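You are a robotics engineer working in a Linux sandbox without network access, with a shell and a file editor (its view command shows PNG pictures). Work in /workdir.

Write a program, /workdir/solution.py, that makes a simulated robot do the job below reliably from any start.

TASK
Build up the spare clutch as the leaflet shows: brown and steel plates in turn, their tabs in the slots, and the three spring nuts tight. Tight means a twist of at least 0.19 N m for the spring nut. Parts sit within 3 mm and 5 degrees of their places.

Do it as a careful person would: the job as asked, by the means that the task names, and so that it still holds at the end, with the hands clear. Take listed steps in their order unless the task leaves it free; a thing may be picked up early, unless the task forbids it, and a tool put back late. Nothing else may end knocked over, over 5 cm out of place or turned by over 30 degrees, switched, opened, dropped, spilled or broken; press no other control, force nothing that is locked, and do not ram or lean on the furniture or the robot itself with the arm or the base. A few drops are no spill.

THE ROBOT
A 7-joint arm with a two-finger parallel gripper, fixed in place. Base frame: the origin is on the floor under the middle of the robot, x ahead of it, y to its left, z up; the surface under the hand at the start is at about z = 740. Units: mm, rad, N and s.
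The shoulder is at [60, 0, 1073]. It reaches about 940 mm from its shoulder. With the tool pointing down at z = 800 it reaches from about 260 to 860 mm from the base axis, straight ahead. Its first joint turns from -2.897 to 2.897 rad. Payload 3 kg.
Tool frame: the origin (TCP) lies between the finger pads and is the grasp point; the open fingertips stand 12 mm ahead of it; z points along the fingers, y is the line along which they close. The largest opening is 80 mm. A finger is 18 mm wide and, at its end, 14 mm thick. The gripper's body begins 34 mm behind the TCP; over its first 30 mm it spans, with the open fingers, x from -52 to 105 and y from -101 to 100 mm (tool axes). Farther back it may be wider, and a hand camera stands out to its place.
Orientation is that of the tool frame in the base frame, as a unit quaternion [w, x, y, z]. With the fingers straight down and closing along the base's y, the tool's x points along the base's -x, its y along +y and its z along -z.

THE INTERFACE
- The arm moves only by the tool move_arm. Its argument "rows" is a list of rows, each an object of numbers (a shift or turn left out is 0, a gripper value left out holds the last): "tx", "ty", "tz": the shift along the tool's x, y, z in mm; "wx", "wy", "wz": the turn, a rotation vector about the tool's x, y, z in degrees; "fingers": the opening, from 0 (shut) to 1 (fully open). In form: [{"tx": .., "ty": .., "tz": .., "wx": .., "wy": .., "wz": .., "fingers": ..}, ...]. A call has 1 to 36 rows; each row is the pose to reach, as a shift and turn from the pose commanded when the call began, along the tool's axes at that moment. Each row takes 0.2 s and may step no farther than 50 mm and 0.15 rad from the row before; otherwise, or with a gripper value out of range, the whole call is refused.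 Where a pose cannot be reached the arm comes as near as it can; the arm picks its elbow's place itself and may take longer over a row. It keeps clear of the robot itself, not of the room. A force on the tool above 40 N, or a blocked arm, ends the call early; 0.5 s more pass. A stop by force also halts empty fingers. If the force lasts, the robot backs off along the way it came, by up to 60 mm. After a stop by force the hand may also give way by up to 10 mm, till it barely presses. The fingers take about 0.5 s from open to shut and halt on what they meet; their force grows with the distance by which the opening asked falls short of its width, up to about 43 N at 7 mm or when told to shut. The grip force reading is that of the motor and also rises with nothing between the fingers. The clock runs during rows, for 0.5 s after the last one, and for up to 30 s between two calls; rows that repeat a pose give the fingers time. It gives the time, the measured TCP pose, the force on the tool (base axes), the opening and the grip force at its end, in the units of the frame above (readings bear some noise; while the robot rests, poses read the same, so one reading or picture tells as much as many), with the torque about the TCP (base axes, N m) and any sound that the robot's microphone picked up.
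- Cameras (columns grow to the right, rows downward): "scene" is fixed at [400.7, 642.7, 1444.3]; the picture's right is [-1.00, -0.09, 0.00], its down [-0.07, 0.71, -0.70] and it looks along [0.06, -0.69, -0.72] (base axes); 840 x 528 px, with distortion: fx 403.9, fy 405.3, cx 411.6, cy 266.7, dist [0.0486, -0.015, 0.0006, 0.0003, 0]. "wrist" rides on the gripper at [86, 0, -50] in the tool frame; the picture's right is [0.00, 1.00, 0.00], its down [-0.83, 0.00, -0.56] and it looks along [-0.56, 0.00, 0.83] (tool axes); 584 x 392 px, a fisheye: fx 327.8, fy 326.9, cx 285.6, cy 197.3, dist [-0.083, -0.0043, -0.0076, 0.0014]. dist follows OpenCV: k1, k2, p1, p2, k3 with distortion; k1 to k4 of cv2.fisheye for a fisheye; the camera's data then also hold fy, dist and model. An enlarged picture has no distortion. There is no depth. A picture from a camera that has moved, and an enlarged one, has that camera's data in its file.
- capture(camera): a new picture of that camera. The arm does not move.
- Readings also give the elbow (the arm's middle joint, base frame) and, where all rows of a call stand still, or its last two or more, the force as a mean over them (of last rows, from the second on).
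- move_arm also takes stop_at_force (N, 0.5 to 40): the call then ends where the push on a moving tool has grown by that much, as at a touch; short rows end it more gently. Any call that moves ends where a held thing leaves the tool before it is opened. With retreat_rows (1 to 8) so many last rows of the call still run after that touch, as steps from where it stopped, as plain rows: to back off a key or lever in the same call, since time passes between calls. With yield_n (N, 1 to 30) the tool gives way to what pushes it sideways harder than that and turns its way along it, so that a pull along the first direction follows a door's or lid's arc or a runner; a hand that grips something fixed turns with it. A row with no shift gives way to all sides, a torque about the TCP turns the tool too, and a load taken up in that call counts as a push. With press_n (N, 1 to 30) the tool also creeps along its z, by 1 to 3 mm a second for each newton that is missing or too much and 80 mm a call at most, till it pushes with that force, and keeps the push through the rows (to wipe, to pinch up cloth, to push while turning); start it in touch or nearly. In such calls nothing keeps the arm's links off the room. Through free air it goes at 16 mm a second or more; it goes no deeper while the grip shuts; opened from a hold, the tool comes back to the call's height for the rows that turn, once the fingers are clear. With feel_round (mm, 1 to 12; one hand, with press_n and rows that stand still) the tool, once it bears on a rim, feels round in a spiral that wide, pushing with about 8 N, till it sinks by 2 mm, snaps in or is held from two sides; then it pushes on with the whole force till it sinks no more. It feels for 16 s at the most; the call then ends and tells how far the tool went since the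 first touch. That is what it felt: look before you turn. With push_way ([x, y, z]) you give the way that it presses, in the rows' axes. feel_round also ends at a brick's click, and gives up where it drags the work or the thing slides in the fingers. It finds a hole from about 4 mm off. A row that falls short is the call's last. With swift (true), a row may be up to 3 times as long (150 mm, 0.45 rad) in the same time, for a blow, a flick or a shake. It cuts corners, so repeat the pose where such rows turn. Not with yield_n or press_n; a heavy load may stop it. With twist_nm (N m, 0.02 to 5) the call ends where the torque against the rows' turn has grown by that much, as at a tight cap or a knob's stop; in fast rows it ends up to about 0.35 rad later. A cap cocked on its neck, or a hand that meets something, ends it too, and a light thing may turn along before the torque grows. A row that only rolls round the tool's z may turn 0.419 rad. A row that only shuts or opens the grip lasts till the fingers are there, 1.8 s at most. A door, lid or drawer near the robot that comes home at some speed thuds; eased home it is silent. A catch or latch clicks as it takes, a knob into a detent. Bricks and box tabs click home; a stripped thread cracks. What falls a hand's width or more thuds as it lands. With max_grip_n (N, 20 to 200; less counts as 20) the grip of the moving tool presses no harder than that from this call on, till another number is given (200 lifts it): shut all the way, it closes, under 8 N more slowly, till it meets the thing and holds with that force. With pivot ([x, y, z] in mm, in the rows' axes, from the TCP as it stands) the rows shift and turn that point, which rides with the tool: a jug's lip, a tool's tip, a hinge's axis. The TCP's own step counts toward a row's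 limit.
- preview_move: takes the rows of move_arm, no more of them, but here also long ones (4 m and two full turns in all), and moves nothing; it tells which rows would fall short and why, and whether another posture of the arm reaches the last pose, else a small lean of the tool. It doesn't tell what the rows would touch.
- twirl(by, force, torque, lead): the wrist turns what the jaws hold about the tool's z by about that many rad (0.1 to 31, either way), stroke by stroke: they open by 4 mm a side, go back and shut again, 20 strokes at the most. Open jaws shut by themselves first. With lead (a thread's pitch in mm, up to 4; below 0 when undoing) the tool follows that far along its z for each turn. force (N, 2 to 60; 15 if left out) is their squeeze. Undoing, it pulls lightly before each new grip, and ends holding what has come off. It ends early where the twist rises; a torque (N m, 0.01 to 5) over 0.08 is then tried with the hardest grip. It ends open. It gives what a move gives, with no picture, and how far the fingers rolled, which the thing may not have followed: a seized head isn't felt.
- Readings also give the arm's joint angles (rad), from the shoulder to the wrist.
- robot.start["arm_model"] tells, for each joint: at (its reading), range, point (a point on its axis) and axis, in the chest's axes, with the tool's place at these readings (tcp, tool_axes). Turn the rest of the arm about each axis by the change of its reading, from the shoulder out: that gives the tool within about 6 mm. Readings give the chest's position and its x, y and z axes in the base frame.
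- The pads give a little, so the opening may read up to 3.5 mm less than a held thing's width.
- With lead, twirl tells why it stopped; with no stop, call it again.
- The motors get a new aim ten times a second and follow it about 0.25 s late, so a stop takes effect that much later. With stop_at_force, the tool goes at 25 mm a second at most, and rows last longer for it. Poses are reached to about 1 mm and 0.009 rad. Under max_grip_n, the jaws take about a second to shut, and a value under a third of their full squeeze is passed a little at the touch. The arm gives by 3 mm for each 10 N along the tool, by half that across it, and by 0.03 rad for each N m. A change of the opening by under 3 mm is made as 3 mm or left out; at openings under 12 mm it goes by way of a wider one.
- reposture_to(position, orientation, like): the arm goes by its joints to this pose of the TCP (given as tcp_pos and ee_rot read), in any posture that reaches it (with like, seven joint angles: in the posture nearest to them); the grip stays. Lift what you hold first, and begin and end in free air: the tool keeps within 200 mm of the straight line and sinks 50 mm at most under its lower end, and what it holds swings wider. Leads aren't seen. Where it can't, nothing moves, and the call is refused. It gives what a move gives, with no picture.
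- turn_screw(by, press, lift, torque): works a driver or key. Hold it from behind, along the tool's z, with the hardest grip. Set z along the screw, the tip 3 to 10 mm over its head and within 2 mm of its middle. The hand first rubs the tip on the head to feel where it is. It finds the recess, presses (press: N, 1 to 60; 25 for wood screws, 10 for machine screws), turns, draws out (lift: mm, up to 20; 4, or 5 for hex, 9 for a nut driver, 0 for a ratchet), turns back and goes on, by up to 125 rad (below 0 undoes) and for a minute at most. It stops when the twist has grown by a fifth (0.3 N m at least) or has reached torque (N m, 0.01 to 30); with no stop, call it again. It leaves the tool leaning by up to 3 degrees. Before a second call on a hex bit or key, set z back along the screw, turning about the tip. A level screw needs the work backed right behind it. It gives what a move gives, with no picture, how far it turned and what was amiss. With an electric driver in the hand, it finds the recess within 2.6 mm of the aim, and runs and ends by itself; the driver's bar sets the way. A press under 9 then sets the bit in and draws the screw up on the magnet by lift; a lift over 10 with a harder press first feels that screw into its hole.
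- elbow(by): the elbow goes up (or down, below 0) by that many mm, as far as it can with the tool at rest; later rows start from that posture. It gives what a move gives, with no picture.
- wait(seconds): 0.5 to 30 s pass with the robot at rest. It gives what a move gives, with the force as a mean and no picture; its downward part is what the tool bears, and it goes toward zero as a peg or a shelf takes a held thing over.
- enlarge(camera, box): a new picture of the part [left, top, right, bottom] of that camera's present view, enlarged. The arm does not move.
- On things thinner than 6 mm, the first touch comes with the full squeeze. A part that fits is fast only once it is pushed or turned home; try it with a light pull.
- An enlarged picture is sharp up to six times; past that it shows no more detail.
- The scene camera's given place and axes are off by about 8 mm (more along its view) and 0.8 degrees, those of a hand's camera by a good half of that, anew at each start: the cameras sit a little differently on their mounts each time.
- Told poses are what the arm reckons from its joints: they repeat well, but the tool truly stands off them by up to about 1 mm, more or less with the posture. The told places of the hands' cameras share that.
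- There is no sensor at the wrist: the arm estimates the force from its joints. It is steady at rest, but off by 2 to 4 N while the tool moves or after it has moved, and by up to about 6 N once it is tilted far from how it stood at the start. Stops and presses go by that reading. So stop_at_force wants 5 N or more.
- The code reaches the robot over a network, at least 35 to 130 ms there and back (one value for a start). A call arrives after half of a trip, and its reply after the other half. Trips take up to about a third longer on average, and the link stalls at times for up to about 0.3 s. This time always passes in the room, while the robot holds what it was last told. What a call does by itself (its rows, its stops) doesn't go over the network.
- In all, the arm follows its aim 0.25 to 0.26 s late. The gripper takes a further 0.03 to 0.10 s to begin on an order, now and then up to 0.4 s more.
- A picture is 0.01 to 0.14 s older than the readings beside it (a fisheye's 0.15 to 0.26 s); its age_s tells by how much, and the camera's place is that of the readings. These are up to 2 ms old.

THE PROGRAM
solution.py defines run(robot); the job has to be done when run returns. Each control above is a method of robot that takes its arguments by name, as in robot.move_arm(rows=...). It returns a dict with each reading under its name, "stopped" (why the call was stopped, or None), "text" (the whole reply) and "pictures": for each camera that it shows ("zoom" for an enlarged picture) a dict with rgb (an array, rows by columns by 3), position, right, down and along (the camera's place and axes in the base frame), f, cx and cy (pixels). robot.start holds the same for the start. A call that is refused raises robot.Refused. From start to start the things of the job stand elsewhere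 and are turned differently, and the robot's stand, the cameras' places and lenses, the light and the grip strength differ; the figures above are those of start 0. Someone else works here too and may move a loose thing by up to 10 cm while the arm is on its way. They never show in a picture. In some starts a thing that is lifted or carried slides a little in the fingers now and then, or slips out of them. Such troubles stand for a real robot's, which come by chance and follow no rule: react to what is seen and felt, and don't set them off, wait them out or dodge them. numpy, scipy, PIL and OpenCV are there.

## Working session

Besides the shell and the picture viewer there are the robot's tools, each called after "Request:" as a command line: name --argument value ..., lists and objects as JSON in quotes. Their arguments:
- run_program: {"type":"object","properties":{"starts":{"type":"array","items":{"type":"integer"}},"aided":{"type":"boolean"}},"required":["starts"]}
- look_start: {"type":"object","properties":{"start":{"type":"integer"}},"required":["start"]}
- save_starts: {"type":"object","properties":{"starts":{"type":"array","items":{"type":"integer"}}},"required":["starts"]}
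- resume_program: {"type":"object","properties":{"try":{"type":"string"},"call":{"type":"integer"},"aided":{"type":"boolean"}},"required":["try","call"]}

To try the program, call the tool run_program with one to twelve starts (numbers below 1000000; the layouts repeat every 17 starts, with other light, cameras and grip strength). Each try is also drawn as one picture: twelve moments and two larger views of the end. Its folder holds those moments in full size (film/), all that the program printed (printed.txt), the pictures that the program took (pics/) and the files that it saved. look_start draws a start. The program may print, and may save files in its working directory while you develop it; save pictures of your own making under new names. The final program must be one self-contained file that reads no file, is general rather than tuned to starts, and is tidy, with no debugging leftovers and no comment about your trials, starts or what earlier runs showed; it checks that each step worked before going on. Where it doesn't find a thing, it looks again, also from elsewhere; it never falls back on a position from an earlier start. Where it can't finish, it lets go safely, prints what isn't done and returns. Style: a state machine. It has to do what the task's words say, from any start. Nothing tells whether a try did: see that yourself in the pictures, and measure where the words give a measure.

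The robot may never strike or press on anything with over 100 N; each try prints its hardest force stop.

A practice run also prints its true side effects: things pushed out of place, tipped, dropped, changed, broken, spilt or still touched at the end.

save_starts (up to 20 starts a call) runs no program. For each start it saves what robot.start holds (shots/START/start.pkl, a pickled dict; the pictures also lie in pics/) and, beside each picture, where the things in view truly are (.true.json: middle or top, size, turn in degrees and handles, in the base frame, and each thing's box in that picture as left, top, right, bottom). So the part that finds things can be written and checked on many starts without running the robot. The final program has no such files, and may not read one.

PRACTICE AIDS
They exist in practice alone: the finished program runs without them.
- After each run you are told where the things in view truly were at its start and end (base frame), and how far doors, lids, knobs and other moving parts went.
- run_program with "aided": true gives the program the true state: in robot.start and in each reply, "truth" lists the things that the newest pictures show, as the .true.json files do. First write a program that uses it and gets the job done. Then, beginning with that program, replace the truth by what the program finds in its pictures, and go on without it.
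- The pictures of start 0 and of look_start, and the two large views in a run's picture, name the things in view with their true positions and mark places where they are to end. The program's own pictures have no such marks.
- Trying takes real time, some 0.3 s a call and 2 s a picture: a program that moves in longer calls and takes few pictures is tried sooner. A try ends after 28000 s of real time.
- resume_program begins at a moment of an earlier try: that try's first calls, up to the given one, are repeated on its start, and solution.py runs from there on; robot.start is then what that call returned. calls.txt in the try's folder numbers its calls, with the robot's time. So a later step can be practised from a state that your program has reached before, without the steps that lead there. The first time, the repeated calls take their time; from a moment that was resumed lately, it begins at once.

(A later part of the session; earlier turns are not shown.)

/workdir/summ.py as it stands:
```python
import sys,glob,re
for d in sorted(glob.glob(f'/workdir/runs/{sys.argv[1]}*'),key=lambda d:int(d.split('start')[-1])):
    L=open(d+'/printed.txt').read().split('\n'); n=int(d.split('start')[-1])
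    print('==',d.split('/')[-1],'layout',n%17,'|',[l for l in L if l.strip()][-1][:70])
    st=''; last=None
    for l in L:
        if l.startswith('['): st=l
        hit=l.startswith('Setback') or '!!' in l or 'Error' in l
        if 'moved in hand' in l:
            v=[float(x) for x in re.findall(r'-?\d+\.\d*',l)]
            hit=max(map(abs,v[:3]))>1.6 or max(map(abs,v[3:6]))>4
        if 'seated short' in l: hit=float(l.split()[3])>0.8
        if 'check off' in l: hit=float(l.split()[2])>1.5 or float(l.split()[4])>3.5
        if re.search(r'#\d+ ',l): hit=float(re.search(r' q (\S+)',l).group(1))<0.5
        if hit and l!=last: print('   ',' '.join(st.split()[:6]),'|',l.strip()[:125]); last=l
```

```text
          10.0 [-0.8 -0.2  1. ]
          15.0 [-0.7 -0.1  1. ]
          20.0 [-0.4 -0.2  1.1]
          25.0 [-0.7  0.2  1.3]
          30.0 [-0.5 -0.2  4.6]
          30.0 [-1.  -0.2  8.7]
          30.0 [-0.8 -0.4  9.6]
      twists [0.16 0.3  0.32 0.18 0.48 0.44] idle 0.06 gap 31.3
[146] tighten step 13 call 722 t 1544 cpu 165
    #140 socket socket v184 q 0.75 [417.6 494.4 864. ] tilt 0.2 yaw -1.0 
      socket [ 10.35  -0.61 205.62] gap 31.3
    #141 basket basket v185 q 0.79 [406.2 475.5 783.9] tilt 0.1 yaw 146.6 
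      touch [ 0.9  -0.33  0.59]
      touch [-0.73 -0.16  1.  ]
          5.0 [-0.5 -0.5  1.1]
          10.0 [-0.5 -0.1  1. ]
          15.0 [-0.6 -0.2  1. ]
          20.0 [-0.6 -0.3  1. ]
          25.0 [-0.6 -0.1  1. ]
          30.0 [-0.4 -0.2  1. ]
          35.0 [-0.8 -0.4  1.1]
          40.0 [-0.7 -0.4  0.9]
          45.0 [-0.4 -0.5  1.8]
          50.0 [-0.3  0.3  7.5]
          50.0 [-0.5 -0.2  9.7]
      twists [0.11 0.18 0.16 0.25 0.42 0.31 0.47] idle 0.10 gap 31.3
[147] lay_driver step 13 call 757 t 1590 cpu 166
      laid 0 46 short [ 0.5 -0.5  0.2] [2.8 2.4 1. ] False
[148] inspect step 13 call 761 t 1606 cpu 166
    #142 inspect nut driver v187 q 0.66 [523.9 181.7 761.2] tilt 87.6 yaw 42.4 
[149] plan_driver step 13 call 765 t 1618 cpu 173
      driver off 10.5 askew 0.3
[150] finish step 13 call 765 t 1618 cpu 173
The clutch is built and its three nuts are tight; the nut driver is back in its place.

start 108: the program ran to its end; ended at 1672 s after 764 calls; force stops 0; side effects: none; picture: runs/044_start108/film.png
truly, at the start (base frame, mm): clutch basket middle [433.0, 429.0, 785.0], turned -36.0 degrees; brown friction plate middle [198.0, 484.0, 758.0], turned -39.0 degrees; steel clutch plate middle [85.0, 576.0, 758.0], turned -39.0 degrees; brown friction plate middle [177.0, 689.0, 758.0], turned -39.0 degrees; steel clutch plate middle [290.0, 597.0, 758.0], turned -39.0 degrees; brown friction plate middle [719.0, 204.0, 759.0], turned -45.0 degrees; clutch pusher middle [592.0, 117.0, 756.0], turned 5.0 degrees; pressure plate middle [638.0, 271.0, 768.0], turned 115.0 degrees; red clutch spring middle [626.0, 84.0, 758.0], turned -135.0 degrees; red clutch spring middle [589.0, 359.0, 758.0], turned -11.0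 degrees; red clutch spring middle [624.0, 157.0, 758.0], turned -44.0 degrees; spring nut middle [475.0, 256.0, 754.0], turned -49.0 degrees; spring nut middle [405.0, 247.0, 745.0], turned -142.0 degrees; spring nut middle [482.0, 95.0, 745.0], turned -35.0 degrees; yellow nut driver middle [555.0, 93.0, 764.0], turned -44.0 degrees; clutch spring board middle [612.0, 203.0, 750.0], turned -44.0 degrees
truly, at the end (base frame, mm): clutch basket middle [433.0, 428.0, 785.0], turned -36.0 degrees; brown friction plate middle [433.0, 428.0, 795.0], turned -96.0 degrees; pressure plate middle [433.0, 428.0, 806.0], turned -156.0 degrees; red clutch spring middle [446.0, 445.0, 809.0], turned -105.0 degrees; red clutch spring middle [411.0, 430.0, 809.0], turned -139.0 degrees; spring nut middle [411.0, 430.0, 823.0], turned -48.0 degrees; spring nut middle [442.0, 408.0, 823.0], turned 97.0 degrees; spring nut middle [446.0, 446.0, 823.0], turned -47.0 degrees; yellow nut driver middle [549.0, 103.0, 764.0], turned -45.0 degrees; clutch spring board middle [612.0, 203.0, 750.0], turned -44.0 degrees
 swing 36.3 gap 32.6 [ 0.48  0.92  0.34  0.98  0.29  1.7  -2.2 ]
      righted [-2.44 -0.23  3.68] [529.41 509.64 739.88] [528.3 510.  947.4]
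    #136 hanging nut driver v181 q 0.64 [532.2 508.8 872.7] tilt 2.1 yaw -12.7 
      hangs [  7.5   1.9 213.4] swing 2.0 gap 31.5 [ 0.68  0.55  0.18  1.58 -0.11  1.02 -2.03]
[145] tighten step 13 call 666 t 1509 cpu 175
    #137 socket socket v182 q 0.71 [412.1 431.5 864.1] tilt 0.2 yaw -4.4 
      socket [  8.29   1.31 207.36] gap 31.5
    #138 basket basket v183 q 0.81 [433.  428.3 783.9] tilt 0.0 yaw 143.8 
      touch [ 0.05 -0.12 -0.13]
          5.0 [ 0.1 -0.5  0.8]
          10.0 [-0.5 -0.9  0.8]
      touch [0.17 0.28 0.69]
          15.0 [-0.6 -0.1  1.2]
          20.0 [-0.1  0.   1.3]
          25.0 [-0.3 -0.3  1.6]
          30.0 [-0.2  0.1  7.4]
          30.0 [-0.4 -0.3 10.2]
      twists [0.18 0.21 0.25 0.26 0.35 0.28 0.57] idle 0.09 gap 31.5
[146] tighten step 13 call 697 t 1553 cpu 176
    #139 socket socket v184 q 0.74 [443.3 409.2 863.9] tilt 0.6 yaw -7.9 
      socket [  9.     0.28 208.37] gap 31.5
    #140 basket basket v185 q 0.74 [433.2 428.8 783.9] tilt 0.0 yaw 144.0 
      touch [-0.19  0.61  1.25]
          5.0 [-0.   0.3  1. ]
          10.0 [0.  0.5 3.3]
          10.0 [-0.1  0.5  3.7]
          15.0 [0.4 0.3 9.6]
          15.0 [-0.1  0.3  9.6]
      twists [0.16 0.44 0.38 0.37] idle 0.06 gap 31.5
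[147] tighten step 13 call 720 t 1585 cpu 177
    #141 socket socket v186 q 0.71 [446.9 444.9 864.1] tilt 0.4 yaw -5.8 
      socket [ 10.02   0.6  207.88] gap 31.5
    #142 basket basket v187 q 0.79 [432.6 428.4 784. ] tilt 0.1 yaw 143.8 
      touch [-0.03 -0.24  0.68]
          5.0 [-0.5 -0.8  0.8]
      touch [ 0.09 -0.02  0.7 ]
          10.0 [ 0.4 -0.3  0.9]
          15.0 [-0.1 -1.1  0.9]
      touch [-0.12  0.3   0.81]
          20.0 [-0.5 -0.1  1.3]
          25.0 [-0.5 -0.1  1.3]
          30.0 [-0.8 -0.2  4.6]
          30.0 [-0.4 -0.6  7.8]
          30.0 [-0.7 -0.2 10.2]
      twists [0.14 0.29 0.3  0.4  0.3  0.3  0.43] idle 0.13 gap 31.5
[148] lay_driver step 13 call 755 t 1634 cpu 178
      laid 0 46 short [ 0.6 -0.3  0.8] [-0.8 -0.3  4.5] False
[149] inspect step 13 call 759 t 1651 cpu 178
    #143 inspect nut driver v189 q 0.59 [548.4 104.  760.5] tilt 88.4 yaw 42.9 
[150] plan_driver step 13 call 763 t 1663 cpu 184
      driver off 11.7 askew 1.0
[151] finish step 13 call 763 t 1663 cpu 184
The clutch is built and its three nuts are tight; the nut driver is back in its place.

start 109: the program ran to its end; ended at 1634 s after 749 calls; force stops 0; side effects: none; picture: runs/044_start109/film.png
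truly, at the start (base frame, mm): clutch basket middle [705.0, -66.0, 785.0], turned -90.0 degrees; brown friction plate middle [605.0, 172.0, 758.0], turned -80.0 degrees; steel clutch plate middle [578.0, 316.0, 758.0], turned -80.0 degrees; brown friction plate middle [722.0, 342.0, 758.0], turned -80.0 degrees; steel clutch plate middle [748.0, 198.0, 758.0], turned -80.0 degrees; brown friction plate middle [740.0, -393.0, 758.0], turned -90.0 degrees; clutch pusher middle [595.0, -362.0, 756.0], turned 179.0 degrees; pressure plate middle [651.0, -263.0, 768.0], turned -179.0 degrees; red clutch spring middle [716.0, -488.0, 747.0], turned -179.0 degrees; red clutch spring middle [763.0, -172.0, 758.0], turned -120.0 degrees; spring nut middle [568.0, -184.0, 754.0], turned 49.0 degrees; spring nut middle [634.0, -419.0, 754.0], turned -31.0 degrees; spring nut middle [594.0, -416.0, 754.0], turned -161.0 degrees; yellow nut driver middle [547.0, -353.0, 764.0], turned -90.0 degrees
truly, at the end (base frame, mm): clutch basket middle [705.0, -66.0, 785.0], turned -90.0 degrees; brown friction plate middle [705.0, -66.0, 795.0], turned -150.0 degrees; pressure plate middle [705.0, -66.0, 806.0], turned 149.0 degrees; red clutch spring middle [693.0, -47.0, 809.0], turned -153.0 degrees; spring nut middle [694.0, -47.0, 823.0], turned 45.0 degrees; spring nut middle [693.0, -85.0, 823.0], turned -11.0 degrees; spring nut middle [727.0, -66.0, 823.0], turned -141.0 degrees; yellow nut driver middle [543.0, -344.0, 761.0], turned -93.0 degrees; clutch spring board middle [665.0, -318.0, 750.0], turned -90.0 degrees
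 1.21 -2.42]
      righted [-2.97 -0.38  7.02] [670.63  58.76 739.22] [670.9  59.8 942.7]
    #134 hanging nut driver v180 q 0.57 [670.4  58.  871. ] tilt 0.4 yaw -54.7 
      hangs [  0.    0.  209.5] swing 0.0 gap 29.1 [ 0.69  0.39 -0.64  1.94  0.28  0.91 -2.28]
[143] tighten step 13 call 645 t 1459 cpu 178
    #135 socket socket v181 q 0.63 [694.7 -48.9 863.2] tilt 0.4 yaw -59.2 
      socket [  2.13   0.66 203.47] gap 29.1
    #136 basket basket v182 q 0.82 [703.8 -66.6 783.1] tilt 0.0 yaw 89.4 
      touch [-0.2  0.9  0.3]
          5.0 [-0.3  0.8  0.9]
          10.0 [-0.2  0.6  0.9]
          15.0 [-0.4  0.3  0.8]
          20.0 [-0.   0.7  0.9]
          25.0 [0.  0.5 0.9]
          30.0 [0.  0.8 1.1]
          35.0 [-0.5  0.2  3.5]
          35.0 [-0.2  0.2  3.8]
          40.0 [ 0.1 -0.1  8.3]
          40.0 [ 0.1 -0.1  9.6]
      twists [0.17 0.22 0.26 0.22 0.24 0.28 0.36 0.42] idle 0.13 gap 29.1
[144] tighten step 13 call 677 t 1502 cpu 179
    #137 socket socket v183 q 0.68 [692.3 -85.2 863. ] tilt 0.2 yaw -62.8 
      socket [  2.49   0.65 203.97] gap 29.1
    #138 basket basket v184 q 0.75 [704.4 -66.3 783.4] tilt 0.0 yaw 89.4 
      touch [-0.52  0.41  0.75]
          5.0 [-0.7 -0.3  0.4]
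          10.0 [-0.9  0.   0.4]
          15.0 [-1.7 -0.   0.7]
      touch [ 0.12 -0.79  0.51]
          20.0 [-1.2 -0.1  0.9]
      touch [0.43 0.73 1.09]
      touch [-0.44  0.11  0.7 ]
          25.0 [-1.1  0.4  0.8]
      touch [0.08 0.18 0.7 ]
          30.0 [-0.4 -0.1  0.8]
          35.0 [-0.6  0.4  0.8]
          40.0 [-0.7  1.2  0.8]
      touch [0.32 0.33 8.  ]
          40.0 [0.  0.4 9.1]
      twists [0.26 0.34 0.16 0.3  0.48 0.34] idle 0.04 gap 29.1
[145] tighten step 13 call 721 t 1568 cpu 180
    #139 socket socket v185 q 0.64 [727.  -67.6 863.6] tilt 0.5 yaw -60.7 
      socket [  3.83   1.13 204.2 ] gap 29.1
    #140 basket basket v186 q 0.80 [703.9 -66.4 783.7] tilt 0.0 yaw 89.4 
      touch [-0.31  0.16  8.78]
          0.0 [-0.3  0.2  8.8]
      twists [0.22 0.29 0.37 0.4 ] idle 0.12 gap 29.1
[146] lay_driver step 13 call 740 t 1596 cpu 181
      laid 0 46 short [0.9 0.5 0.3] [-2.5 -2.4  1.8] False
[147] inspect step 13 call 744 t 1613 cpu 181
    #141 inspect nut driver v188 q 0.54 [ 545.9 -342.5  758.8] tilt 88.8 yaw -1.2 
[148] plan_driver step 13 call 748 t 1625 cpu 187
      driver off 11.0 askew 1.2
[149] finish step 13 call 748 t 1625 cpu 187
The clutch is built and its three nuts are tight; the nut driver is back in its place.

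start 112: the program ran to its end; ended at 1642 s after 769 calls; force stops 0; side effects: none; picture: runs/044_start112/film.png
truly, at the start (base frame, mm): clutch basket middle [539.0, 326.0, 785.0], turned -44.0 degrees; brown friction plate middle [257.0, 386.0, 758.0], turned -53.0 degrees; steel clutch plate middle [170.0, 503.0, 758.0], turned -53.0 degrees; brown friction plate middle [287.0, 590.0, 758.0], turned -53.0 degrees; steel clutch plate middle [374.0, 473.0, 758.0], turned -53.0 degrees; brown friction plate middle [830.0, 78.0, 758.0], turned -46.0 degrees; clutch pusher middle [579.0, 95.0, 756.0], turned -59.0 degrees; pressure plate middle [708.0, 190.0, 767.0], turned -159.0 degrees; red clutch spring middle [746.0, 14.0, 758.0], turned -157.0 degrees; red clutch spring middle [790.0, 4.0, 758.0], turned 109.0 degrees; red clutch spring middle [561.0, 16.0, 749.0], turned 154.0 degrees; spring nut middle [622.0, 83.0, 754.0], turned -60.0 degrees; spring nut middle [634.0, 267.0, 745.0], turned 9.0 degrees; spring nut middle [550.0, 75.0, 754.0], turned -128.0 degrees; clutch plate board middle [272.0, 488.0, 748.0], turned -53.0 degrees
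truly, at the end (base frame, mm): clutch basket middle [538.0, 327.0, 785.0], turned -46.0 degrees; brown friction plate middle [539.0, 328.0, 790.0], turned -106.0 degrees; brown friction plate middle [539.0, 327.0, 795.0], turned 74.0 degrees; pressure plate middle [539.0, 327.0, 806.0], turned -166.0 degrees; red clutch spring middle [544.0, 306.0, 809.0], turned -10.0 degrees; red clutch spring middle [554.0, 342.0, 809.0], turned 121.0 degrees; red clutch spring middle [517.0, 333.0, 809.0], turned 108.0 degrees; spring nut middle [554.0, 343.0, 823.0], turned -36.0 degrees; spring nut middle [517.0, 333.0, 823.0], turned -147.0 degrees; spring nut middle [544.0, 306.0, 823.0], turned -78.0 degrees; yellow nut driver middle [656.0, -16.0, 764.0], turned -47.0 degrees; clutch spring board middle [724.0, 81.0, 750.0], turned -46.0 degrees
 134.8 
      touch [-0.35 -0.02  0.93]
          5.0 [0.4 0.5 1. ]
          10.0 [0.7 0.8 1. ]
      touch [ 0.76 -0.28  1.2 ]
          15.0 [ 1.  -0.4  0.8]
      touch [-0.91  0.21  0.73]
      touch [-0.29 -0.31  9.7 ]
          15.0 [-0.5 -0.3  9.7]
      twists [0.4  1.18 1.04] idle -0.13 gap 31.6
[125] tighten step 13 call 682 t 1492 cpu 144
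    #131 socket socket v161 q 0.78 [543.6 306.7 864.5] tilt 0.2 yaw -22.6 
      socket [ 39.49  -1.35 202.52] gap 31.6
    #132 basket basket v162 q 0.82 [538.5 328.1 784.5] tilt 0.0 yaw 134.4 
      touch [-0.52 -0.37  0.72]
          5.0 [-0.7 -0.7  0.8]
      touch [-0.62  0.04  0.7 ]
          10.0 [-0.3  0.1  0.9]
          15.0 [-0.4  0.5  0.9]
          20.0 [-0.1  0.3  0.9]
          25.0 [-0.2  0.3  0.9]
          30.0 [ 0.4 -0.1  1.3]
          35.0 [0.2 0.1 1.4]
          40.0 [ 0.4 -0.3  2.7]
          40.0 [ 0.1 -0.   2.8]
          45.0 [ 0.3 -0.   8.3]
          45.0 [-0.4 -0.6  9.9]
      twists [0.16 0.21 0.22 0.03 0.12 0.44 0.49] idle -0.04 gap 31.6
[126] tighten step 13 call 717 t 1540 cpu 145
    #133 socket socket v163 q 0.74 [555.5 342.3 864.5] tilt 0.5 yaw -20.3 
      socket [ 41.3   -0.74 202.35] gap 31.6
    #134 basket basket v164 q 0.83 [538.6 328.2 784.6] tilt 0.0 yaw 134.4 
Setback: the socket missed the nut.
[127] recover step 13 call 729 t 1560 cpu 146
[128] right_driver step 13 call 731 t 1563 cpu 146
    #135 hanging nut driver v165 q 0.84 [568.4 334.4 962. ] tilt 11.4 yaw -38.0 
      hangs [ 41.3  -0.7 202.3] swing 11.5 gap 31.6 [ 0.34  0.19  0.29  1.89 -0.06  1.07 -1.83]
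[129] tighten step 13 call 733 t 1565 cpu 147
    #136 socket socket v166 q 0.74 [556.  343.2 864.5] tilt 0.5 yaw -20.7 
      socket [ 41.24  -0.54 202.36] gap 31.6
    #137 basket basket v167 q 0.84 [538.6 328.  784. ] tilt 0.0 yaw 134.3 
      touch [-1.02 -1.09  0.35]
      touch [-0.3  -0.69  0.88]
          5.0 [ 0.7 -0.   4. ]
          5.0 [ 0.3 -0.4  9.9]
          5.0 [ 0.7 -0.1  9.9]
      twists [0.1  0.32 0.21 0.29 0.37 0.3  0.58] idle -0.07 gap 31.6
[130] lay_driver step 13 call 760 t 1604 cpu 148
      laid 0 46 short [-0.1 -0.2  1.2] [-2.6  1.5  1.6] False
[131] inspect step 13 call 764 t 1620 cpu 148
    #138 inspect nut driver v169 q 0.63 [655.3 -15.2 761.1] tilt 87.7 yaw 40.9 
[132] plan_driver step 13 call 768 t 1633 cpu 155
      driver off 13.0 askew 1.2
[133] finish step 13 call 768 t 1633 cpu 155
The clutch is built and its three nuts are tight; the nut driver is back in its place.

start 113: the program ran to its end; ended at 1735 s after 797 calls; force stops 0; side effects: none; picture: runs/044_start113/film.png
truly, at the start (base frame, mm): clutch basket middle [583.0, -45.0, 785.0], turned -99.0 degrees; brown friction plate middle [528.0, 161.0, 758.0], turned -77.0 degrees; steel clutch plate middle [494.0, 303.0, 758.0], turned -77.0 degrees; brown friction plate middle [636.0, 337.0, 758.0], turned -77.0 degrees; steel clutch plate middle [670.0, 195.0, 758.0], turned -77.0 degrees; brown friction plate middle [689.0, -393.0, 758.0], turned -90.0 degrees; clutch pusher middle [598.0, -453.0, 756.0], turned -125.0 degrees; pressure plate middle [759.0, -348.0, 764.0], turned -80.0 degrees; red clutch spring middle [443.0, -322.0, 747.0], turned -90.0 degrees; red clutch spring middle [538.0, -348.0, 758.0], turned 113.0 degrees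; red clutch spring middle [668.0, -248.0, 758.0], turned 163.0 degrees; spring nut middle [547.0, -416.0, 754.0], turned -89.0 degrees; spring nut middle [559.0, -293.0, 754.0], turned -153.0 degrees; spring nut middle [773.0, -460.0, 745.0], turned 160.0 degrees; clutch plate board middle [582.0, 249.0, 748.0], turned -77.0 degrees; clutch leaflet middle [906.0, 0.0, 873.0], turned -90.0 degrees
truly, at the end (base frame, mm): clutch basket middle [580.0, -48.0, 785.0], turned -99.0 degrees; brown friction plate middle [579.0, -47.0, 795.0], turned -159.0 degrees; brown friction plate middle [580.0, -47.0, 790.0], turned -99.0 degrees; pressure plate middle [580.0, -48.0, 806.0], turned -100.0 degrees; red clutch spring middle [601.0, -51.0, 809.0], turned -78.0 degrees; red clutch spring middle [565.0, -65.0, 809.0], turned 176.0 degrees; red clutch spring middle [572.0, -26.0, 809.0], turned 167.0 degrees; spring nut middle [566.0, -65.0, 823.0], turned -75.0 degrees; spring nut middle [572.0, -27.0, 823.0], turned -139.0 degrees; spring nut middle [601.0, -51.0, 823.0], turned 132.0 degrees; yellow nut driver middle [497.0, -341.0, 758.0], turned -91.0 degrees; clutch spring board middle [615.0, -318.0, 750.0], turned -90.0 degrees
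cket v190 q 0.68 [565.7 -65.1 864.7] tilt 0.1 yaw -62.7 
      socket [ -0.96  -5.24 206.27] gap 32.3
    #152 basket basket v191 q 0.76 [579.7 -47.6 784. ] tilt 0.0 yaw 81.3 
      touch [ 0.21 -0.52  0.83]
          5.0 [-0.1  0.1  1.4]
          10.0 [-0.   0.2  3.9]
          10.0 [-0.   0.1  4.4]
          15.0 [ 0.  -0.7  9. ]
          15.0 [-0.2 -0.7 10. ]
      twists [0.16 0.25 0.26 0.4  0.39] idle -0.10 gap 32.3
[152] tighten step 13 call 728 t 1593 cpu 203
    #153 socket socket v192 q 0.71 [600.8 -53.4 863.8] tilt 0.5 yaw -60.9 
      socket [ -0.48  -5.01 206.24] gap 31.6
    #154 basket basket v193 q 0.77 [579.5 -47.9 784. ] tilt 0.0 yaw 81.2 
      touch [ 0.17 -0.5   0.94]
          5.0 [-0.4 -0.2  0.8]
          10.0 [-0.8 -0.1  0.8]
          15.0 [-1.  -0.1  0.8]
      touch [-0.35 -0.15  0.69]
          20.0 [-1.  -0.1  0.8]
      touch [-0.96 -0.05  1.4 ]
      touch [ 0.65 -0.01  0.4 ]
          25.0 [-0.1 -0.2  0.8]
          30.0 [-0.  -0.5  0.8]
          35.0 [-0.6 -0.3  0.8]
          40.0 [-0.1  0.4  3.8]
          40.0 [-0.5 -0.   8.1]
          40.0 [-0.5  0.1  9.9]
      twists [0.21 0.11 0.3  0.28 0.41 0.54] idle -0.07 gap 31.6
[153] lay_driver step 13 call 767 t 1648 cpu 204
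   !! 768 move_arm stopped in row 13: the held thing left the tool; the commanded pose is now the measured one
Setback: the arm stopped on its way: stopped in row 13: the held thing left the tool; the commanded pose is now the measured one.
[154] recover step 13 call 768 t 1651 cpu 204
[155] search step 13 call 770 t 1654 cpu 204
   stock nut (490,-200,757/85)
[156] search step 13 call 778 t 1669 cpu 214
[158] inspect step 13 call 778 t 1669 cpu 214
    #155 inspect nut driver v199 q 0.60 [ 490.1 -200.   760.4] tilt 87.2 yaw 10.6 
[159] plan_driver step 13 call 782 t 1687 cpu 220
      driver off 152.9 askew 10.9
[160] pick_driver step 13 call 782 t 1687 cpu 220
    #156 pregrasp nut driver v200 q 0.68 [ 489.8 -200.5  760.5] tilt 88.0 yaw 10.5 
   grip nut driver gap 32.0 of 31.8 slant 90 tilt 14 short 0.4
[161] lay_driver step 13 call 788 t 1708 cpu 220
      laid 180 0 short [ 0.4 -0.2  1.7] [-0.1 -0.7  0.2] True
[162] inspect step 13 call 792 t 1717 cpu 220
    #157 inspect nut driver v202 q 0.60 [ 497.1 -340.9  761.3] tilt 87.2 yaw -0.7 
[163] plan_driver step 13 call 796 t 1726 cpu 226
      driver off 11.9 askew 1.1
[164] finish step 13 call 796 t 1726 cpu 226
The clutch is built and its three nuts are tight; the nut driver is back in its place.

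start 114: the program ran to its end; ended at 1435 s after 669 calls; force stops 0; side effects: none; picture: runs/044_start114/film.png
truly, at the start (base frame, mm): clutch basket middle [581.0, -3.0, 785.0], turned 12.0 degrees; brown friction plate middle [428.0, 218.0, 758.0], turned -86.0 degrees; steel clutch plate middle [418.0, 364.0, 758.0], turned -86.0 degrees; brown friction plate middle [564.0, 374.0, 758.0], turned -86.0 degrees; steel clutch plate middle [574.0, 228.0, 758.0], turned -86.0 degrees; brown friction plate middle [590.0, -343.0, 758.0], turned -90.0 degrees; clutch pusher middle [534.0, -276.0, 756.0], turned -120.0 degrees; pressure plate middle [634.0, -189.0, 767.0], turned -61.0 degrees; red clutch spring middle [664.0, -291.0, 758.0], turned 94.0 degrees; red clutch spring middle [355.0, -133.0, 749.0], turned 77.0 degrees; red clutch spring middle [493.0, -417.0, 758.0], turned 145.0 degrees; spring nut middle [461.0, -251.0, 754.0], turned 66.0 degrees; spring nut middle [477.0, -348.0, 754.0], turned 61.0 degrees; spring nut middle [402.0, -123.0, 754.0], turned -42.0 degrees; yellow nut driver middle [397.0, -303.0, 764.0], turned -90.0 degrees; clutch spring board middle [515.0, -268.0, 750.0], turned -90.0 degrees
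truly, at the end (base frame, mm): clutch basket middle [580.0, -3.0, 785.0], turned 12.0 degrees; brown friction plate middle [581.0, -4.0, 795.0], turned -168.0 degrees; pressure plate middle [581.0, -3.0, 806.0], turned 11.0 degrees; red clutch spring middle [564.0, -18.0, 809.0], turned 93.0 degrees; red clutch spring middle [576.0, 18.0, 809.0], turned -101.0 degrees; spring nut middle [601.0, -10.0, 823.0], turned 89.0 degrees; spring nut middle [576.0, 18.0, 823.0], turned 87.0 degrees; spring nut middle [564.0, -18.0, 823.0], turned -30.0 degrees; yellow nut driver middle [399.0, -292.0, 764.0], turned -91.0 degrees; clutch spring board middle [515.0, -268.0, 750.0], turned -90.0 degrees
0.84 [682.8  85.2 886. ] tilt 1.0 yaw -51.9 
      hangs [137.2  -0.6 154.5] swing 41.6 gap 32.8 [-0.3   0.67  0.36  1.41  0.36  1.57 -2.28]
      righted [-0.16  0.73  4.77] [685.69  84.25 739.78] [685.5  84.8 947.7]
    #121 hanging nut driver v151 q 0.67 [686.2  88.6 872.4] tilt 2.7 yaw -52.4 
      hangs [ -7.5  -7.5 213.7] swing -2.0 gap 31.6 [-0.06  0.37  0.22  1.87 -0.1   0.92 -2.03]
[118] tighten step 13 call 572 t 1275 cpu 136
    #122 socket socket v152 q 0.70 [564.8 -20.5 863.6] tilt 0.7 yaw -56.9 
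      socket [ -4.3   -5.91 207.81] gap 31.6
    #123 basket basket v153 q 0.75 [579.7  -3.3 783.7] tilt 0.1 yaw -167.7 
      touch [0.54 0.38 0.06]
          5.0 [0.5 0.  0.8]
          10.0 [ 0.1 -0.6  0.6]
          15.0 [-0.6 -0.3  2.3]
          15.0 [-0.6 -0.4  6.7]
          15.0 [-0.7  0.   8.7]
      twists [ 0.04 -0.05 -0.06  0.09  0.18  0.18  0.28  0.27  0.48] idle 0.07 gap 31.6
[119] tighten step 13 call 600 t 1314 cpu 137
    #124 socket socket v154 q 0.69 [601.8  -9.6 863.3] tilt 0.3 yaw -56.1 
      socket [ -5.61  -6.21 208.51] gap 31.6
    #125 basket basket v155 q 0.80 [579.9  -3.3 784. ] tilt 0.0 yaw -167.6 
      touch [-0.21  0.22  1.18]
          5.0 [-0.7  0.1  1. ]
          10.0 [-0.1  0.2  1.1]
          15.0 [-0.3  0.5  1.3]
          20.0 [-0.2 -0.   4.6]
          20.0 [-0.3  0.1  9.5]
          20.0 [-0.4 -0.   9.5]
      twists [0.18 0.12 0.34 0.14 0.14 0.4  0.41 0.39] idle 0.04 gap 31.6
[120] tighten step 13 call 628 t 1352 cpu 138
    #126 socket socket v156 q 0.72 [576.2  19.6 863.8] tilt 0.4 yaw -52.8 
      socket [ -6.63  -6.38 208.09] gap 31.6
    #127 basket basket v157 q 0.82 [580.2  -3.4 784. ] tilt 0.1 yaw -167.6 
      touch [-0.5   0.35  0.8 ]
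          5.0 [-0.2  1.   0.7]
      touch [0.01 0.44 0.6 ]
          10.0 [ 0.2 -0.3  0.8]
          15.0 [-0.5  0.3  1.2]
          20.0 [-0.4  0.   1.5]
          25.0 [-0.2 -0.3  4.4]
          25.0 [-0.3 -0.2  7. ]
          25.0 [-0.2 -0.1 10.1]
      twists [0.13 0.24 0.35 0.36 0.01 0.25 0.49 0.55] idle -0.02 gap 31.6
[121] lay_driver step 13 call 660 t 1397 cpu 139
      laid 0 46 short [ 0.5 -0.1  0.4] [2.2 1.2 0.1] False
[122] inspect step 13 call 664 t 1414 cpu 139
    #128 inspect nut driver v159 q 0.64 [ 398.7 -290.7  761.6] tilt 87.2 yaw -0.3 
[123] plan_driver step 13 call 668 t 1426 cpu 146
      driver off 11.8 askew 0.8
[124] finish step 13 call 668 t 1426 cpu 146
The clutch is built and its three nuts are tight; the nut driver is back in its place.

start 116: the program ran to its end; ended at 411 s after 180 calls; force stops 0; side effects: none; picture: runs/044_start116/film.png
truly, at the start (base frame, mm): clutch basket middle [594.0, -96.0, 785.0], turned -96.0 degrees; brown friction plate middle [429.0, 103.0, 758.0], turned -83.0 degrees; steel clutch plate middle [411.0, 248.0, 758.0], turned -83.0 degrees; brown friction plate middle [556.0, 266.0, 758.0], turned -83.0 degrees; steel clutch plate middle [574.0, 121.0, 758.0], turned -83.0 degrees; brown friction plate middle [595.0, -453.0, 758.0], turned -94.0 degrees; clutch pusher middle [471.0, -482.0, 756.0], turned -117.0 degrees; pressure plate middle [607.0, -307.0, 767.0], turned -94.0 degrees; red clutch spring middle [531.0, -266.0, 758.0], turned -99.0 degrees; red clutch spring middle [449.0, -411.0, 758.0], turned -148.0 degrees; red clutch spring middle [520.0, -233.0, 758.0], turned -1.0 degrees; spring nut middle [455.0, -306.0, 754.0], turned -93.0 degrees; spring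 nut middle [318.0, -212.0, 745.0], turned -29.0 degrees; spring nut middle [452.0, -447.0, 754.0], turned 3.0 degrees; clutch spring board middle [526.0, -373.0, 750.0], turned -94.0 degrees; yellow nut driver middle [406.0, -399.0, 764.0], turned -94.0 degrees
truly, at the end (base frame, mm): clutch basket middle [594.0, -96.0, 785.0], turned -96.0 degrees; brown friction plate middle [594.0, -96.0, 785.0], turned -156.0 degrees; steel clutch plate middle [594.0, -96.0, 792.0], turned -156.0 degrees; brown friction plate middle [559.0, 267.0, 758.0], turned -83.0 degrees; steel clutch plate middle [594.0, -96.0, 788.0], turned -156.0 degrees; brown friction plate middle [594.0, -95.0, 790.0], turned 23.0 degrees; clutch pusher middle [594.0, -96.0, 792.0], turned -93.0 degrees; pressure plate middle [607.0, -307.0, 767.0], turned -94.0 degrees; red clutch spring middle [531.0, -266.0, 758.0], turned -99.0 degrees; red clutch spring middle [449.0, -411.0, 758.0], turned -148.0 degrees; red clutch spring middle [520.0, -233.0, 758.0], turned -1.0 degrees; spring nut middle [455.0, -306.0, 754.0], turned -93.0 degrees; spring nut middle [318.0, -212.0, 745.0], turned -29.0 degrees; clutch plate board middle [492.0, 184.0, 748.0], turned -83.0 degrees
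 [594.  -95.7 783.7] tilt 0.0 yaw 83.7 
      to seat: off 27.73 askew 0.86 drop 15.6 entry 13.8
    #32 held steel plate v53 q 0.72 [593.8 -94.9 806.4] tilt 0.5 yaw -36.7 
      moved in hand [-0.03 -0.19  0.05] [-0.   0.1  0.2] gap 14.9
      to seat: off 0.85 askew 0.63 drop 15.5 entry 13.8
[32] check step 4 call 140 t 336 cpu 74
    #33 basket basket v54 q 0.67 [593.8 -95.5 784.1] tilt 0.0 yaw 83.6 
    #34 check steel plate v54 q 0.79 [594.2 -95.6 791.3] tilt 0.1 yaw 83.8 
      check off 0.41 askew 0.17 [-0.12 -0.39 -0.08]
[34] inspect step 5 call 142 t 338 cpu 74
    #35 inspect brown plate v56 q 0.80 [555.6 266.  756.8] tilt 0.1 yaw 37.1 
[35] plan_part step 5 call 146 t 349 cpu 76
[36] pick_to_fit step 5 call 146 t 349 cpu 77
    #36 pregrasp brown plate v57 q 0.78 [555.8 265.9 756.9] tilt 0.2 yaw 37.0 
   grip brown plate gap 14.0 of 14.299999999999997 slant 0 tilt 0 short -0.2
   !! 152 move_arm stopped in row 5: the held thing left the tool; the commanded pose is now the measured one
Setback: the arm stopped on its way: stopped in row 5: the held thing left the tool; the commanded pose is now the measured one.
[37] recover step 5 call 152 t 364 cpu 77
[38] search step 5 call 156 t 373 cpu 77
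   stock nut (405,-396,760/88) pres(606,-307,757/0) spri(448,-411,757/1) spri(519,-233,756/0) spri(531,-266,757/1) nut(317,-212,738/1) nut(454,-306,748/1) nut(451,-447,749/1) brow(559,266,756/0)
[39] search step 5 call 164 t 387 cpu 79
[41] inspect step 5 call 164 t 387 cpu 79
Setback: there is no free way.
[42] recover step 5 call 164 t 387 cpu 79
[44] inspect step 5 call 166 t 392 cpu 79
Setback: there is no free way.
[45] recover step 5 call 166 t 392 cpu 79
[47] inspect step 5 call 168 t 394 cpu 79
Setback: there is no free way.
[48] recover step 5 call 168 t 394 cpu 79
[50] inspect step 5 call 170 t 397 cpu 79
Setback: there is no free way.
[51] recover step 5 call 170 t 397 cpu 79
[53] inspect step 5 call 172 t 400 cpu 79
Setback: there is no free way.
[54] recover step 5 call 172 t 400 cpu 79
[56] inspect step 5 call 174 t 403 cpu 79
Setback: there is no free way.
[57] recover step 5 call 174 t 403 cpu 79
[59] inspect step 5 call 176 t 405 cpu 79
Setback: there is no free way.
[60] recover step 5 call 176 t 405 cpu 79
[62] inspect step 5 call 178 t 408 cpu 79
Setback: there is no free way.
[63] give_up step 5 call 178 t 408 cpu 79
Not done: 0 of 3 nuts are tight; still to be fitted: brown plate, pressure plate, spring, spring, spring, nut, nut, nut.

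start 104: the program ran to its end; ended at 1729 s after 777 calls; force stops 0; side effects: none; picture: runs/044_start104/film.png
truly, at the start (base frame, mm): clutch basket middle [625.0, 416.0, 785.0], turned -47.0 degrees; brown friction plate middle [407.0, 452.0, 758.0], turned -43.0 degrees; steel clutch plate middle [301.0, 552.0, 758.0], turned -43.0 degrees; brown friction plate middle [401.0, 659.0, 758.0], turned -43.0 degrees; steel clutch plate middle [507.0, 559.0, 758.0], turned -43.0 degrees; brown friction plate middle [872.0, 175.0, 758.0], turned -45.0 degrees; clutch pusher middle [861.0, 260.0, 756.0], turned -25.0 degrees; pressure plate middle [791.0, 333.0, 765.0], turned -32.0 degrees; red clutch spring middle [910.0, 78.0, 747.0], turned 49.0 degrees; red clutch spring middle [809.0, 44.0, 758.0], turned -60.0 degrees; red clutch spring middle [694.0, 172.0, 758.0], turned -108.0 degrees; spring nut middle [745.0, 179.0, 754.0], turned -163.0 degrees; spring nut middle [590.0, 189.0, 754.0], turned 110.0 degrees; spring nut middle [671.0, 303.0, 745.0], turned 83.0 degrees; clutch plate board middle [404.0, 556.0, 748.0], turned -43.0 degrees
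truly, at the end (base frame, mm): clutch basket middle [624.0, 416.0, 785.0], turned -47.0 degrees; brown friction plate middle [624.0, 416.0, 785.0], turned -107.0 degrees; brown friction plate middle [624.0, 415.0, 795.0], turned 73.0 degrees; pressure plate middle [624.0, 415.0, 806.0], turned 73.0 degrees; red clutch spring middle [640.0, 430.0, 809.0], turned 19.0 degrees; red clutch spring middle [629.0, 394.0, 809.0], turned 11.0 degrees; red clutch spring middle [603.0, 422.0, 809.0], turned -175.0 degrees; spring nut middle [640.0, 431.0, 823.0], turned 180.0 degrees; spring nut middle [629.0, 394.0, 823.0], turned 107.0 degrees; spring nut middle [603.0, 422.0, 823.0], turned 21.0 degrees; yellow nut driver middle [701.0, 77.0, 764.0], turned -45.0 degrees; clutch spring board middle [766.0, 175.0, 750.0], turned -45.0 degrees
ver v180 q 0.69 [743.4  98.5 881.9] tilt 9.1 yaw -50.5 
      hangs [ 32.4  -3.6 204.3] swing 9.0 gap 31.6 [ 0.5   0.54 -0.41  1.62  0.24  1.03 -2.24]
[141] tighten step 13 call 672 t 1552 cpu 182
    #147 socket socket v181 q 0.78 [603.7 421.9 862.4] tilt 0.3 yaw -17.2 
      socket [ 32.25  -2.03 201.33] gap 31.6
    #148 basket basket v182 q 0.85 [623.2 416.3 783.5] tilt 0.1 yaw 133.4 
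      touch [-0.16 -0.37 -0.79]
          5.0 [ 0.2 -1.3  0.7]
      touch [-0.49  0.31  1.13]
          10.0 [-0.7  0.   0.9]
          15.0 [-0.6  0.5  5.1]
          15.0 [-0.3  0.2  9.5]
          15.0 [-0.5 -0.1  9.5]
      twists [0.19 0.13 0.16 0.4  0.3  0.4 ] idle 0.17 gap 31.6
[142] tighten step 13 call 700 t 1594 cpu 183
    #149 socket socket v183 q 0.80 [629.4 395.  864.1] tilt 0.3 yaw -20.4 
      socket [ 32.14  -1.83 202.57] gap 31.6
    #150 basket basket v184 q 0.79 [623.1 415.7 783.5] tilt 0.0 yaw 133.4 
      touch [0.39 0.05 0.21]
          5.0 [-0.1 -0.4  0.8]
          10.0 [-0.5 -0.4  1.2]
          15.0 [-0.5 -0.4  1.4]
          20.0 [-0.6 -0.5  1.4]
          25.0 [-0.9 -0.4  1.4]
      touch [ 0.04 -0.66  1.17]
          30.0 [-0.4 -1.3  0.8]
      touch [0.39 0.66 0.52]
          35.0 [0.5 0.4 0.8]
          40.0 [ 0.2 -0.4  0.9]
          45.0 [-0.4  0.1  5.3]
          45.0 [-0.8 -0.7 10.1]
          45.0 [-0.5 -0.8 10.1]
      twists [0.38 0.25 0.32 0.37 0.26 0.5 ] idle 0.19 gap 31.6
[143] tighten step 13 call 737 t 1647 cpu 184
    #151 socket socket v185 q 0.74 [639.2 430.8 863.7] tilt 0.0 yaw -18.6 
      socket [ 32.04  -1.63 203.08] gap 31.6
    #152 basket basket v186 q 0.84 [623.7 416.1 783.5] tilt 0.0 yaw 133.4 
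      touch [-0.08  0.57  1.11]
          5.0 [-0.4  0.8  0.6]
          10.0 [-0.3  0.5  0.7]
          15.0 [-0.4  0.6  0.6]
          20.0 [-0.4  0.9  0.6]
      touch [0.18 0.72 0.61]
          25.0 [ 0.3 -0.4  1.2]
          30.0 [-0.2 -0.6  1.7]
          35.0 [ 0.3 -0.5  8.2]
          35.0 [ 0.1 -0.7  9.8]
      twists [-0.16  0.22  0.2   0.41  0.32  0.53] idle 0.22 gap 31.6
[144] lay_driver step 13 call 768 t 1692 cpu 185
      laid 0 46 short [-0.2  0.6  1.2] [-0.8  1.3  0.2] False
[145] inspect step 13 call 772 t 1707 cpu 185
    #153 inspect nut driver v188 q 0.62 [700.7  76.6 763.8] tilt 88.6 yaw 43.6 
[146] plan_driver step 13 call 776 t 1720 cpu 191
      driver off 12.1 askew 1.8
[147] finish step 13 call 776 t 1720 cpu 191
The clutch is built and its three nuts are tight; the nut driver is back in its place.
```

```bash
cd /workdir; python3 summ.py 044 | cut -c1-170 | grep -v "start116\|no free way\|no spot" | head -90
```

```text
== 044_start104 layout 2 | The clutch is built and its three nuts are tight; the nut driver is ba
    [6] pick_to_fit step 0 call 49 | #1 pregrasp pusher v25 q 0.17 [860.3 260.2 758.7] tilt 0.4 yaw -0.0
    [6] pick_to_fit step 0 call 49 | Setback: the pusher has moved.
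    [22] fit step 0 call 105 | seated short by 2.2 [-0.2 -0.5 -0.3] True
    [76] park step 9 call 288 | moved in hand [-3.03 -0.05  2.5 ] [-0. -0.  0.] gap 13.6
    [100] fit step 11 call 421 | moved in hand [ 1.36 -0.06  0.51] [0.  7.2 0. ] gap 9.2
    [100] fit step 11 call 421 | seated short by 6.3 [-1.2  0.2 -0.2] True
    [100] fit step 11 call 421 | Setback: the nut caught on its way to its seat.
    [102] fit step 11 call 430 | seated short by 7.1 [-0.8  1.2  0.4] True
    [102] fit step 11 call 430 | Setback: the nut caught on its way to its seat.
    [104] fit step 11 call 439 | seated short by 6.3 [-1.2  0.8  0.6] True
    [104] fit step 11 call 439 | Setback: the nut caught on its way to its seat.
    [106] fit step 11 call 448 | seated short by 6.7 [-0.4  1.5 -0.9] True
    [106] fit step 11 call 448 | Setback: the nut caught on its way to its seat.
== 044_start105 layout 3 | The clutch is built and its three nuts are tight; the nut driver is ba
    [46] fit step 4 call 188 | moved in hand [-0.16  0.61  2.39] [-2.7 -0.6 -0.7] gap 14.5
    [110] fit step 12 call 492 | !! 493 move_arm stopped in row 10: the held thing left the tool; the commanded pose is now the measured one
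    [110] fit step 12 call 492 | Setback: the arm stopped on its way: stopped in row 10: the held thing left the tool; the commanded pose is now the measured 
== 044_start106 layout 4 |       laid 0 46 short [-0.2 -0.  -0.5] [-0.8 -1.1  1.1] False
    [49] fit step 7 call 192 | moved in hand [-3.26 -0.17  1.79] [-0.  0.  0.] gap 14.3
    [49] fit step 7 call 192 | seated short by 27.1 [ 0.  -0.4  1.9] True
    [49] fit step 7 call 192 | Setback: the spring caught on its way to its seat.
    [51] fit step 7 call 202 | moved in hand [ 2.    0.19 -2.59] [-0. -0.  0.] gap 13.6
    [51] fit step 7 call 202 | seated short by 13.4 [0.  1.1 0.7] True
== 044_start107 layout 5 | The clutch is built and its three nuts are tight; the nut driver is ba
    [15] park step 0 call 87 | !! 88 move_arm stopped in row 5: the held thing left the tool; the commanded pose is now the measured one
    [15] park step 0 call 87 | Setback: the arm stopped on its way: stopped in row 5: the held thing left the tool; the commanded pose is now the measured o
    [38] fit step 2 call 163 | moved in hand [-2.94  1.8   5.78] [2.1 0.3 0.9] gap 14.5
    [38] fit step 2 call 163 | moved in hand [ 1.7  -1.72 -2.41] [ 1.7 -0.1 -0.1] gap 14.5
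    [44] fit step 3 call 184 | !! 185 move_arm stopped in row 10: the held thing left the tool; the commanded pose is now the measured one
    [44] fit step 3 call 184 | Setback: the arm stopped on its way: stopped in row 10: the held thing left the tool; the commanded pose is now the measured 
    [88] fit step 9 call 328 | moved in hand [-1.98 -0.13  0.91] [-0. -0. -0.] gap 13.8
    [93] pick_to_fit step 10 call 344 | #85 pregrasp nut v121 q 0.19 [376.5 282.9 745.1] tilt 39.6 yaw 37.8
    [93] pick_to_fit step 10 call 344 | Setback: the nut has moved.
== 044_start108 layout 6 | The clutch is built and its three nuts are tight; the nut driver is ba
    [18] pick_to_fit step 2 call 90 | !! 96 move_arm stopped in row 4: the held thing left the tool; the commanded pose is now the measured one
    [18] pick_to_fit step 2 call 90 | Setback: the arm stopped on its way: stopped in row 4: the held thing left the tool; the commanded pose is now the measured o
    [26] fit step 2 call 116 | moved in hand [-0.17  0.25  3.83] [3.1 0.4 0.2] gap 14.5
    [34] park step 3 call 141 | moved in hand [ 0.51 -0.39  5.98] [ 0.2 -0.3  2.1] gap 21.8
    [45] fit step 4 call 178 | !! 179 move_arm stopped in row 13: the held thing left the tool; the commanded pose is now the measured one
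    [45] fit step 4 call 178 | Setback: the arm stopped on its way: stopped in row 13: the held thing left the tool; the commanded pose is now the measured 
    [47] rummage step 4 call 181 | #38 rummage steel plate v69 q 0.33 [309.4 489.1 747.1] tilt 2.8 yaw 34.7
    [78] fit step 8 call 287 | !! 288 move_arm stopped in row 17: the held thing left the tool; the commanded pose is now the measured one
    [78] fit step 8 call 287 | Setback: the arm stopped on its way: stopped in row 17: the held thing left the tool; the commanded pose is now the measured 
    [96] fit step 9 call 347 | moved in hand [-1.95  0.18  3.03] [ 0. -0. -0.] gap 13.6
== 044_start109 layout 7 | The clutch is built and its three nuts are tight; the nut driver is ba
    [24] pick_to_fit step 3 call 111 | !! 117 move_arm stopped in row 5: the held thing left the tool; the commanded pose is now the measured one
    [24] pick_to_fit step 3 call 111 | Setback: the arm stopped on its way: stopped in row 5: the held thing left the tool; the commanded pose is now the measured o
    [37] pick_to_fit step 4 call 150 | !! 156 move_arm stopped in row 5: the held thing left the tool; the commanded pose is now the measured one
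    [37] pick_to_fit step 4 call 150 | Setback: the arm stopped on its way: stopped in row 5: the held thing left the tool; the commanded pose is now the measured o
    [69] fit step 8 call 256 | moved in hand [-1.8   0.15  1.54] [ 0. -0.  0.] gap 14.6
    [98] pick_to_fit step 11 call 396 | #94 pregrasp nut v128 q 0.02 [ 633.5 -419.2  749.2] tilt 1.0 yaw -1.6
    [98] pick_to_fit step 11 call 396 | Setback: the nut has moved.
    [134] right_driver step 13 call 606 | !! 609 move_arm stopped in row 7: the held thing left the tool; the commanded pose is now the measured one
    [134] right_driver step 13 call 606 | Setback: the arm stopped on its way: stopped in row 7: the held thing left the tool; the commanded pose is now the measured o
    [141] pick_driver step 13 call 623 | #129 pregrasp nut driver v175 q 0.47 [ 561.7 -242.9  760.4] tilt 88.5 yaw -2.8
== 044_start112 layout 10 | The clutch is built and its three nuts are tight; the nut driver is ba
    [25] fit step 3 call 115 | !! 116 move_arm stopped in row 6: the held thing left the tool; the commanded pose is now the measured one
    [25] fit step 3 call 115 | Setback: the arm stopped on its way: stopped in row 6: the held thing left the tool; the commanded pose is now the measured o
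    [63] fit step 8 call 237 | moved in hand [-1.28  0.02  2.98] [-0. -0.  0.] gap 13.8
    [122] tighten step 13 call 585 | Setback: the socket does not sink over the nut.
    [126] tighten step 13 call 717 | Setback: the socket missed the nut.
== 044_start113 layout 11 | The clutch is built and its three nuts are tight; the nut driver is ba
    [32] fit step 3 call 134 | #27 held brown plate v52 q 0.49 [583.5 -44.  830. ] tilt 0.6 yaw 140.8
    [32] fit step 3 call 134 | moved in hand [0.52 1.08 3.78] [0.1 0.1 0.1] gap 13.3
    [32] fit step 3 call 134 | #29 held brown plate v53 q 0.49 [582.9 -46.3 805. ] tilt 0.6 yaw 141.0
    [33] check step 3 call 143 | #32 check brown plate v55 q 0.32 [583.6 -45.  787.7] tilt 1.4 yaw 80.9
    [33] check step 3 call 143 | Setback: the brown plate is not in its seat.
    [41] fit step 3 call 164 | moved in hand [ 0.85 -2.77 -0.18] [-0.6  0.5 -1.7] gap 13.6
    [52] pick_to_fit step 5 call 197 | !! 203 move_arm stopped in row 5: the held thing left the tool; the commanded pose is now the measured one
    [52] pick_to_fit step 5 call 197 | Setback: the arm stopped on its way: stopped in row 5: the held thing left the tool; the commanded pose is now the measured o
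    [107] pick_to_fit step 11 call 433 | #104 pregrasp nut v136 q 0.20 [ 546.8 -417.   749.3] tilt 0.4 yaw 1.7
    [107] pick_to_fit step 11 call 433 | Setback: the nut has moved.
    [129] fit step 12 call 550 | seated short by 6.2 [-1.1 -1.2 -1.5] True
    [129] fit step 12 call 550 | Setback: the nut caught on its way to its seat.
    [131] fit step 12 call 559 | seated short by 4.8 [-3.   0.5  2.9] True
    [131] fit step 12 call 559 | Setback: the nut caught on its way to its seat.
    [133] fit step 12 call 568 | seated short by 4.9 [-2.2  0.2  3.5] True
    [133] fit step 12 call 568 | Setback: the nut caught on its way to its seat.
    [153] lay_driver step 13 call 767 | !! 768 move_arm stopped in row 13: the held thing left the tool; the commanded pose is now the measured one
    [153] lay_driver step 13 call 767 | Setback: the arm stopped on its way: stopped in row 13: the held thing left the tool; the commanded pose is now the measured 
== 044_start114 layout 12 | The clutch is built and its three nuts are tight; the nut driver is ba
    [31] fit step 4 call 133 | !! 134 move_arm stopped in row 11: the held thing left the tool; the commanded pose is now the measured one
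    [31] fit step 4 call 133 | Setback: the arm stopped on its way: stopped in row 11: the held thing left the tool; the commanded pose is now the measured 
    [57] fit step 7 call 212 | moved in hand [-2.27 -0.18  1.17] [-0. -0. -0.] gap 14.4
    [36] pick_to_fit step 5 call 146 | !! 152 move_arm stopped in row 5: the held thing left the tool; the commanded pose is now the measured one
    [36] pick_to_fit step 5 call 146 | Setback: the arm stopped on its way: stopped in row 5: the held thing left the tool; the commanded pose is now the measured o
```

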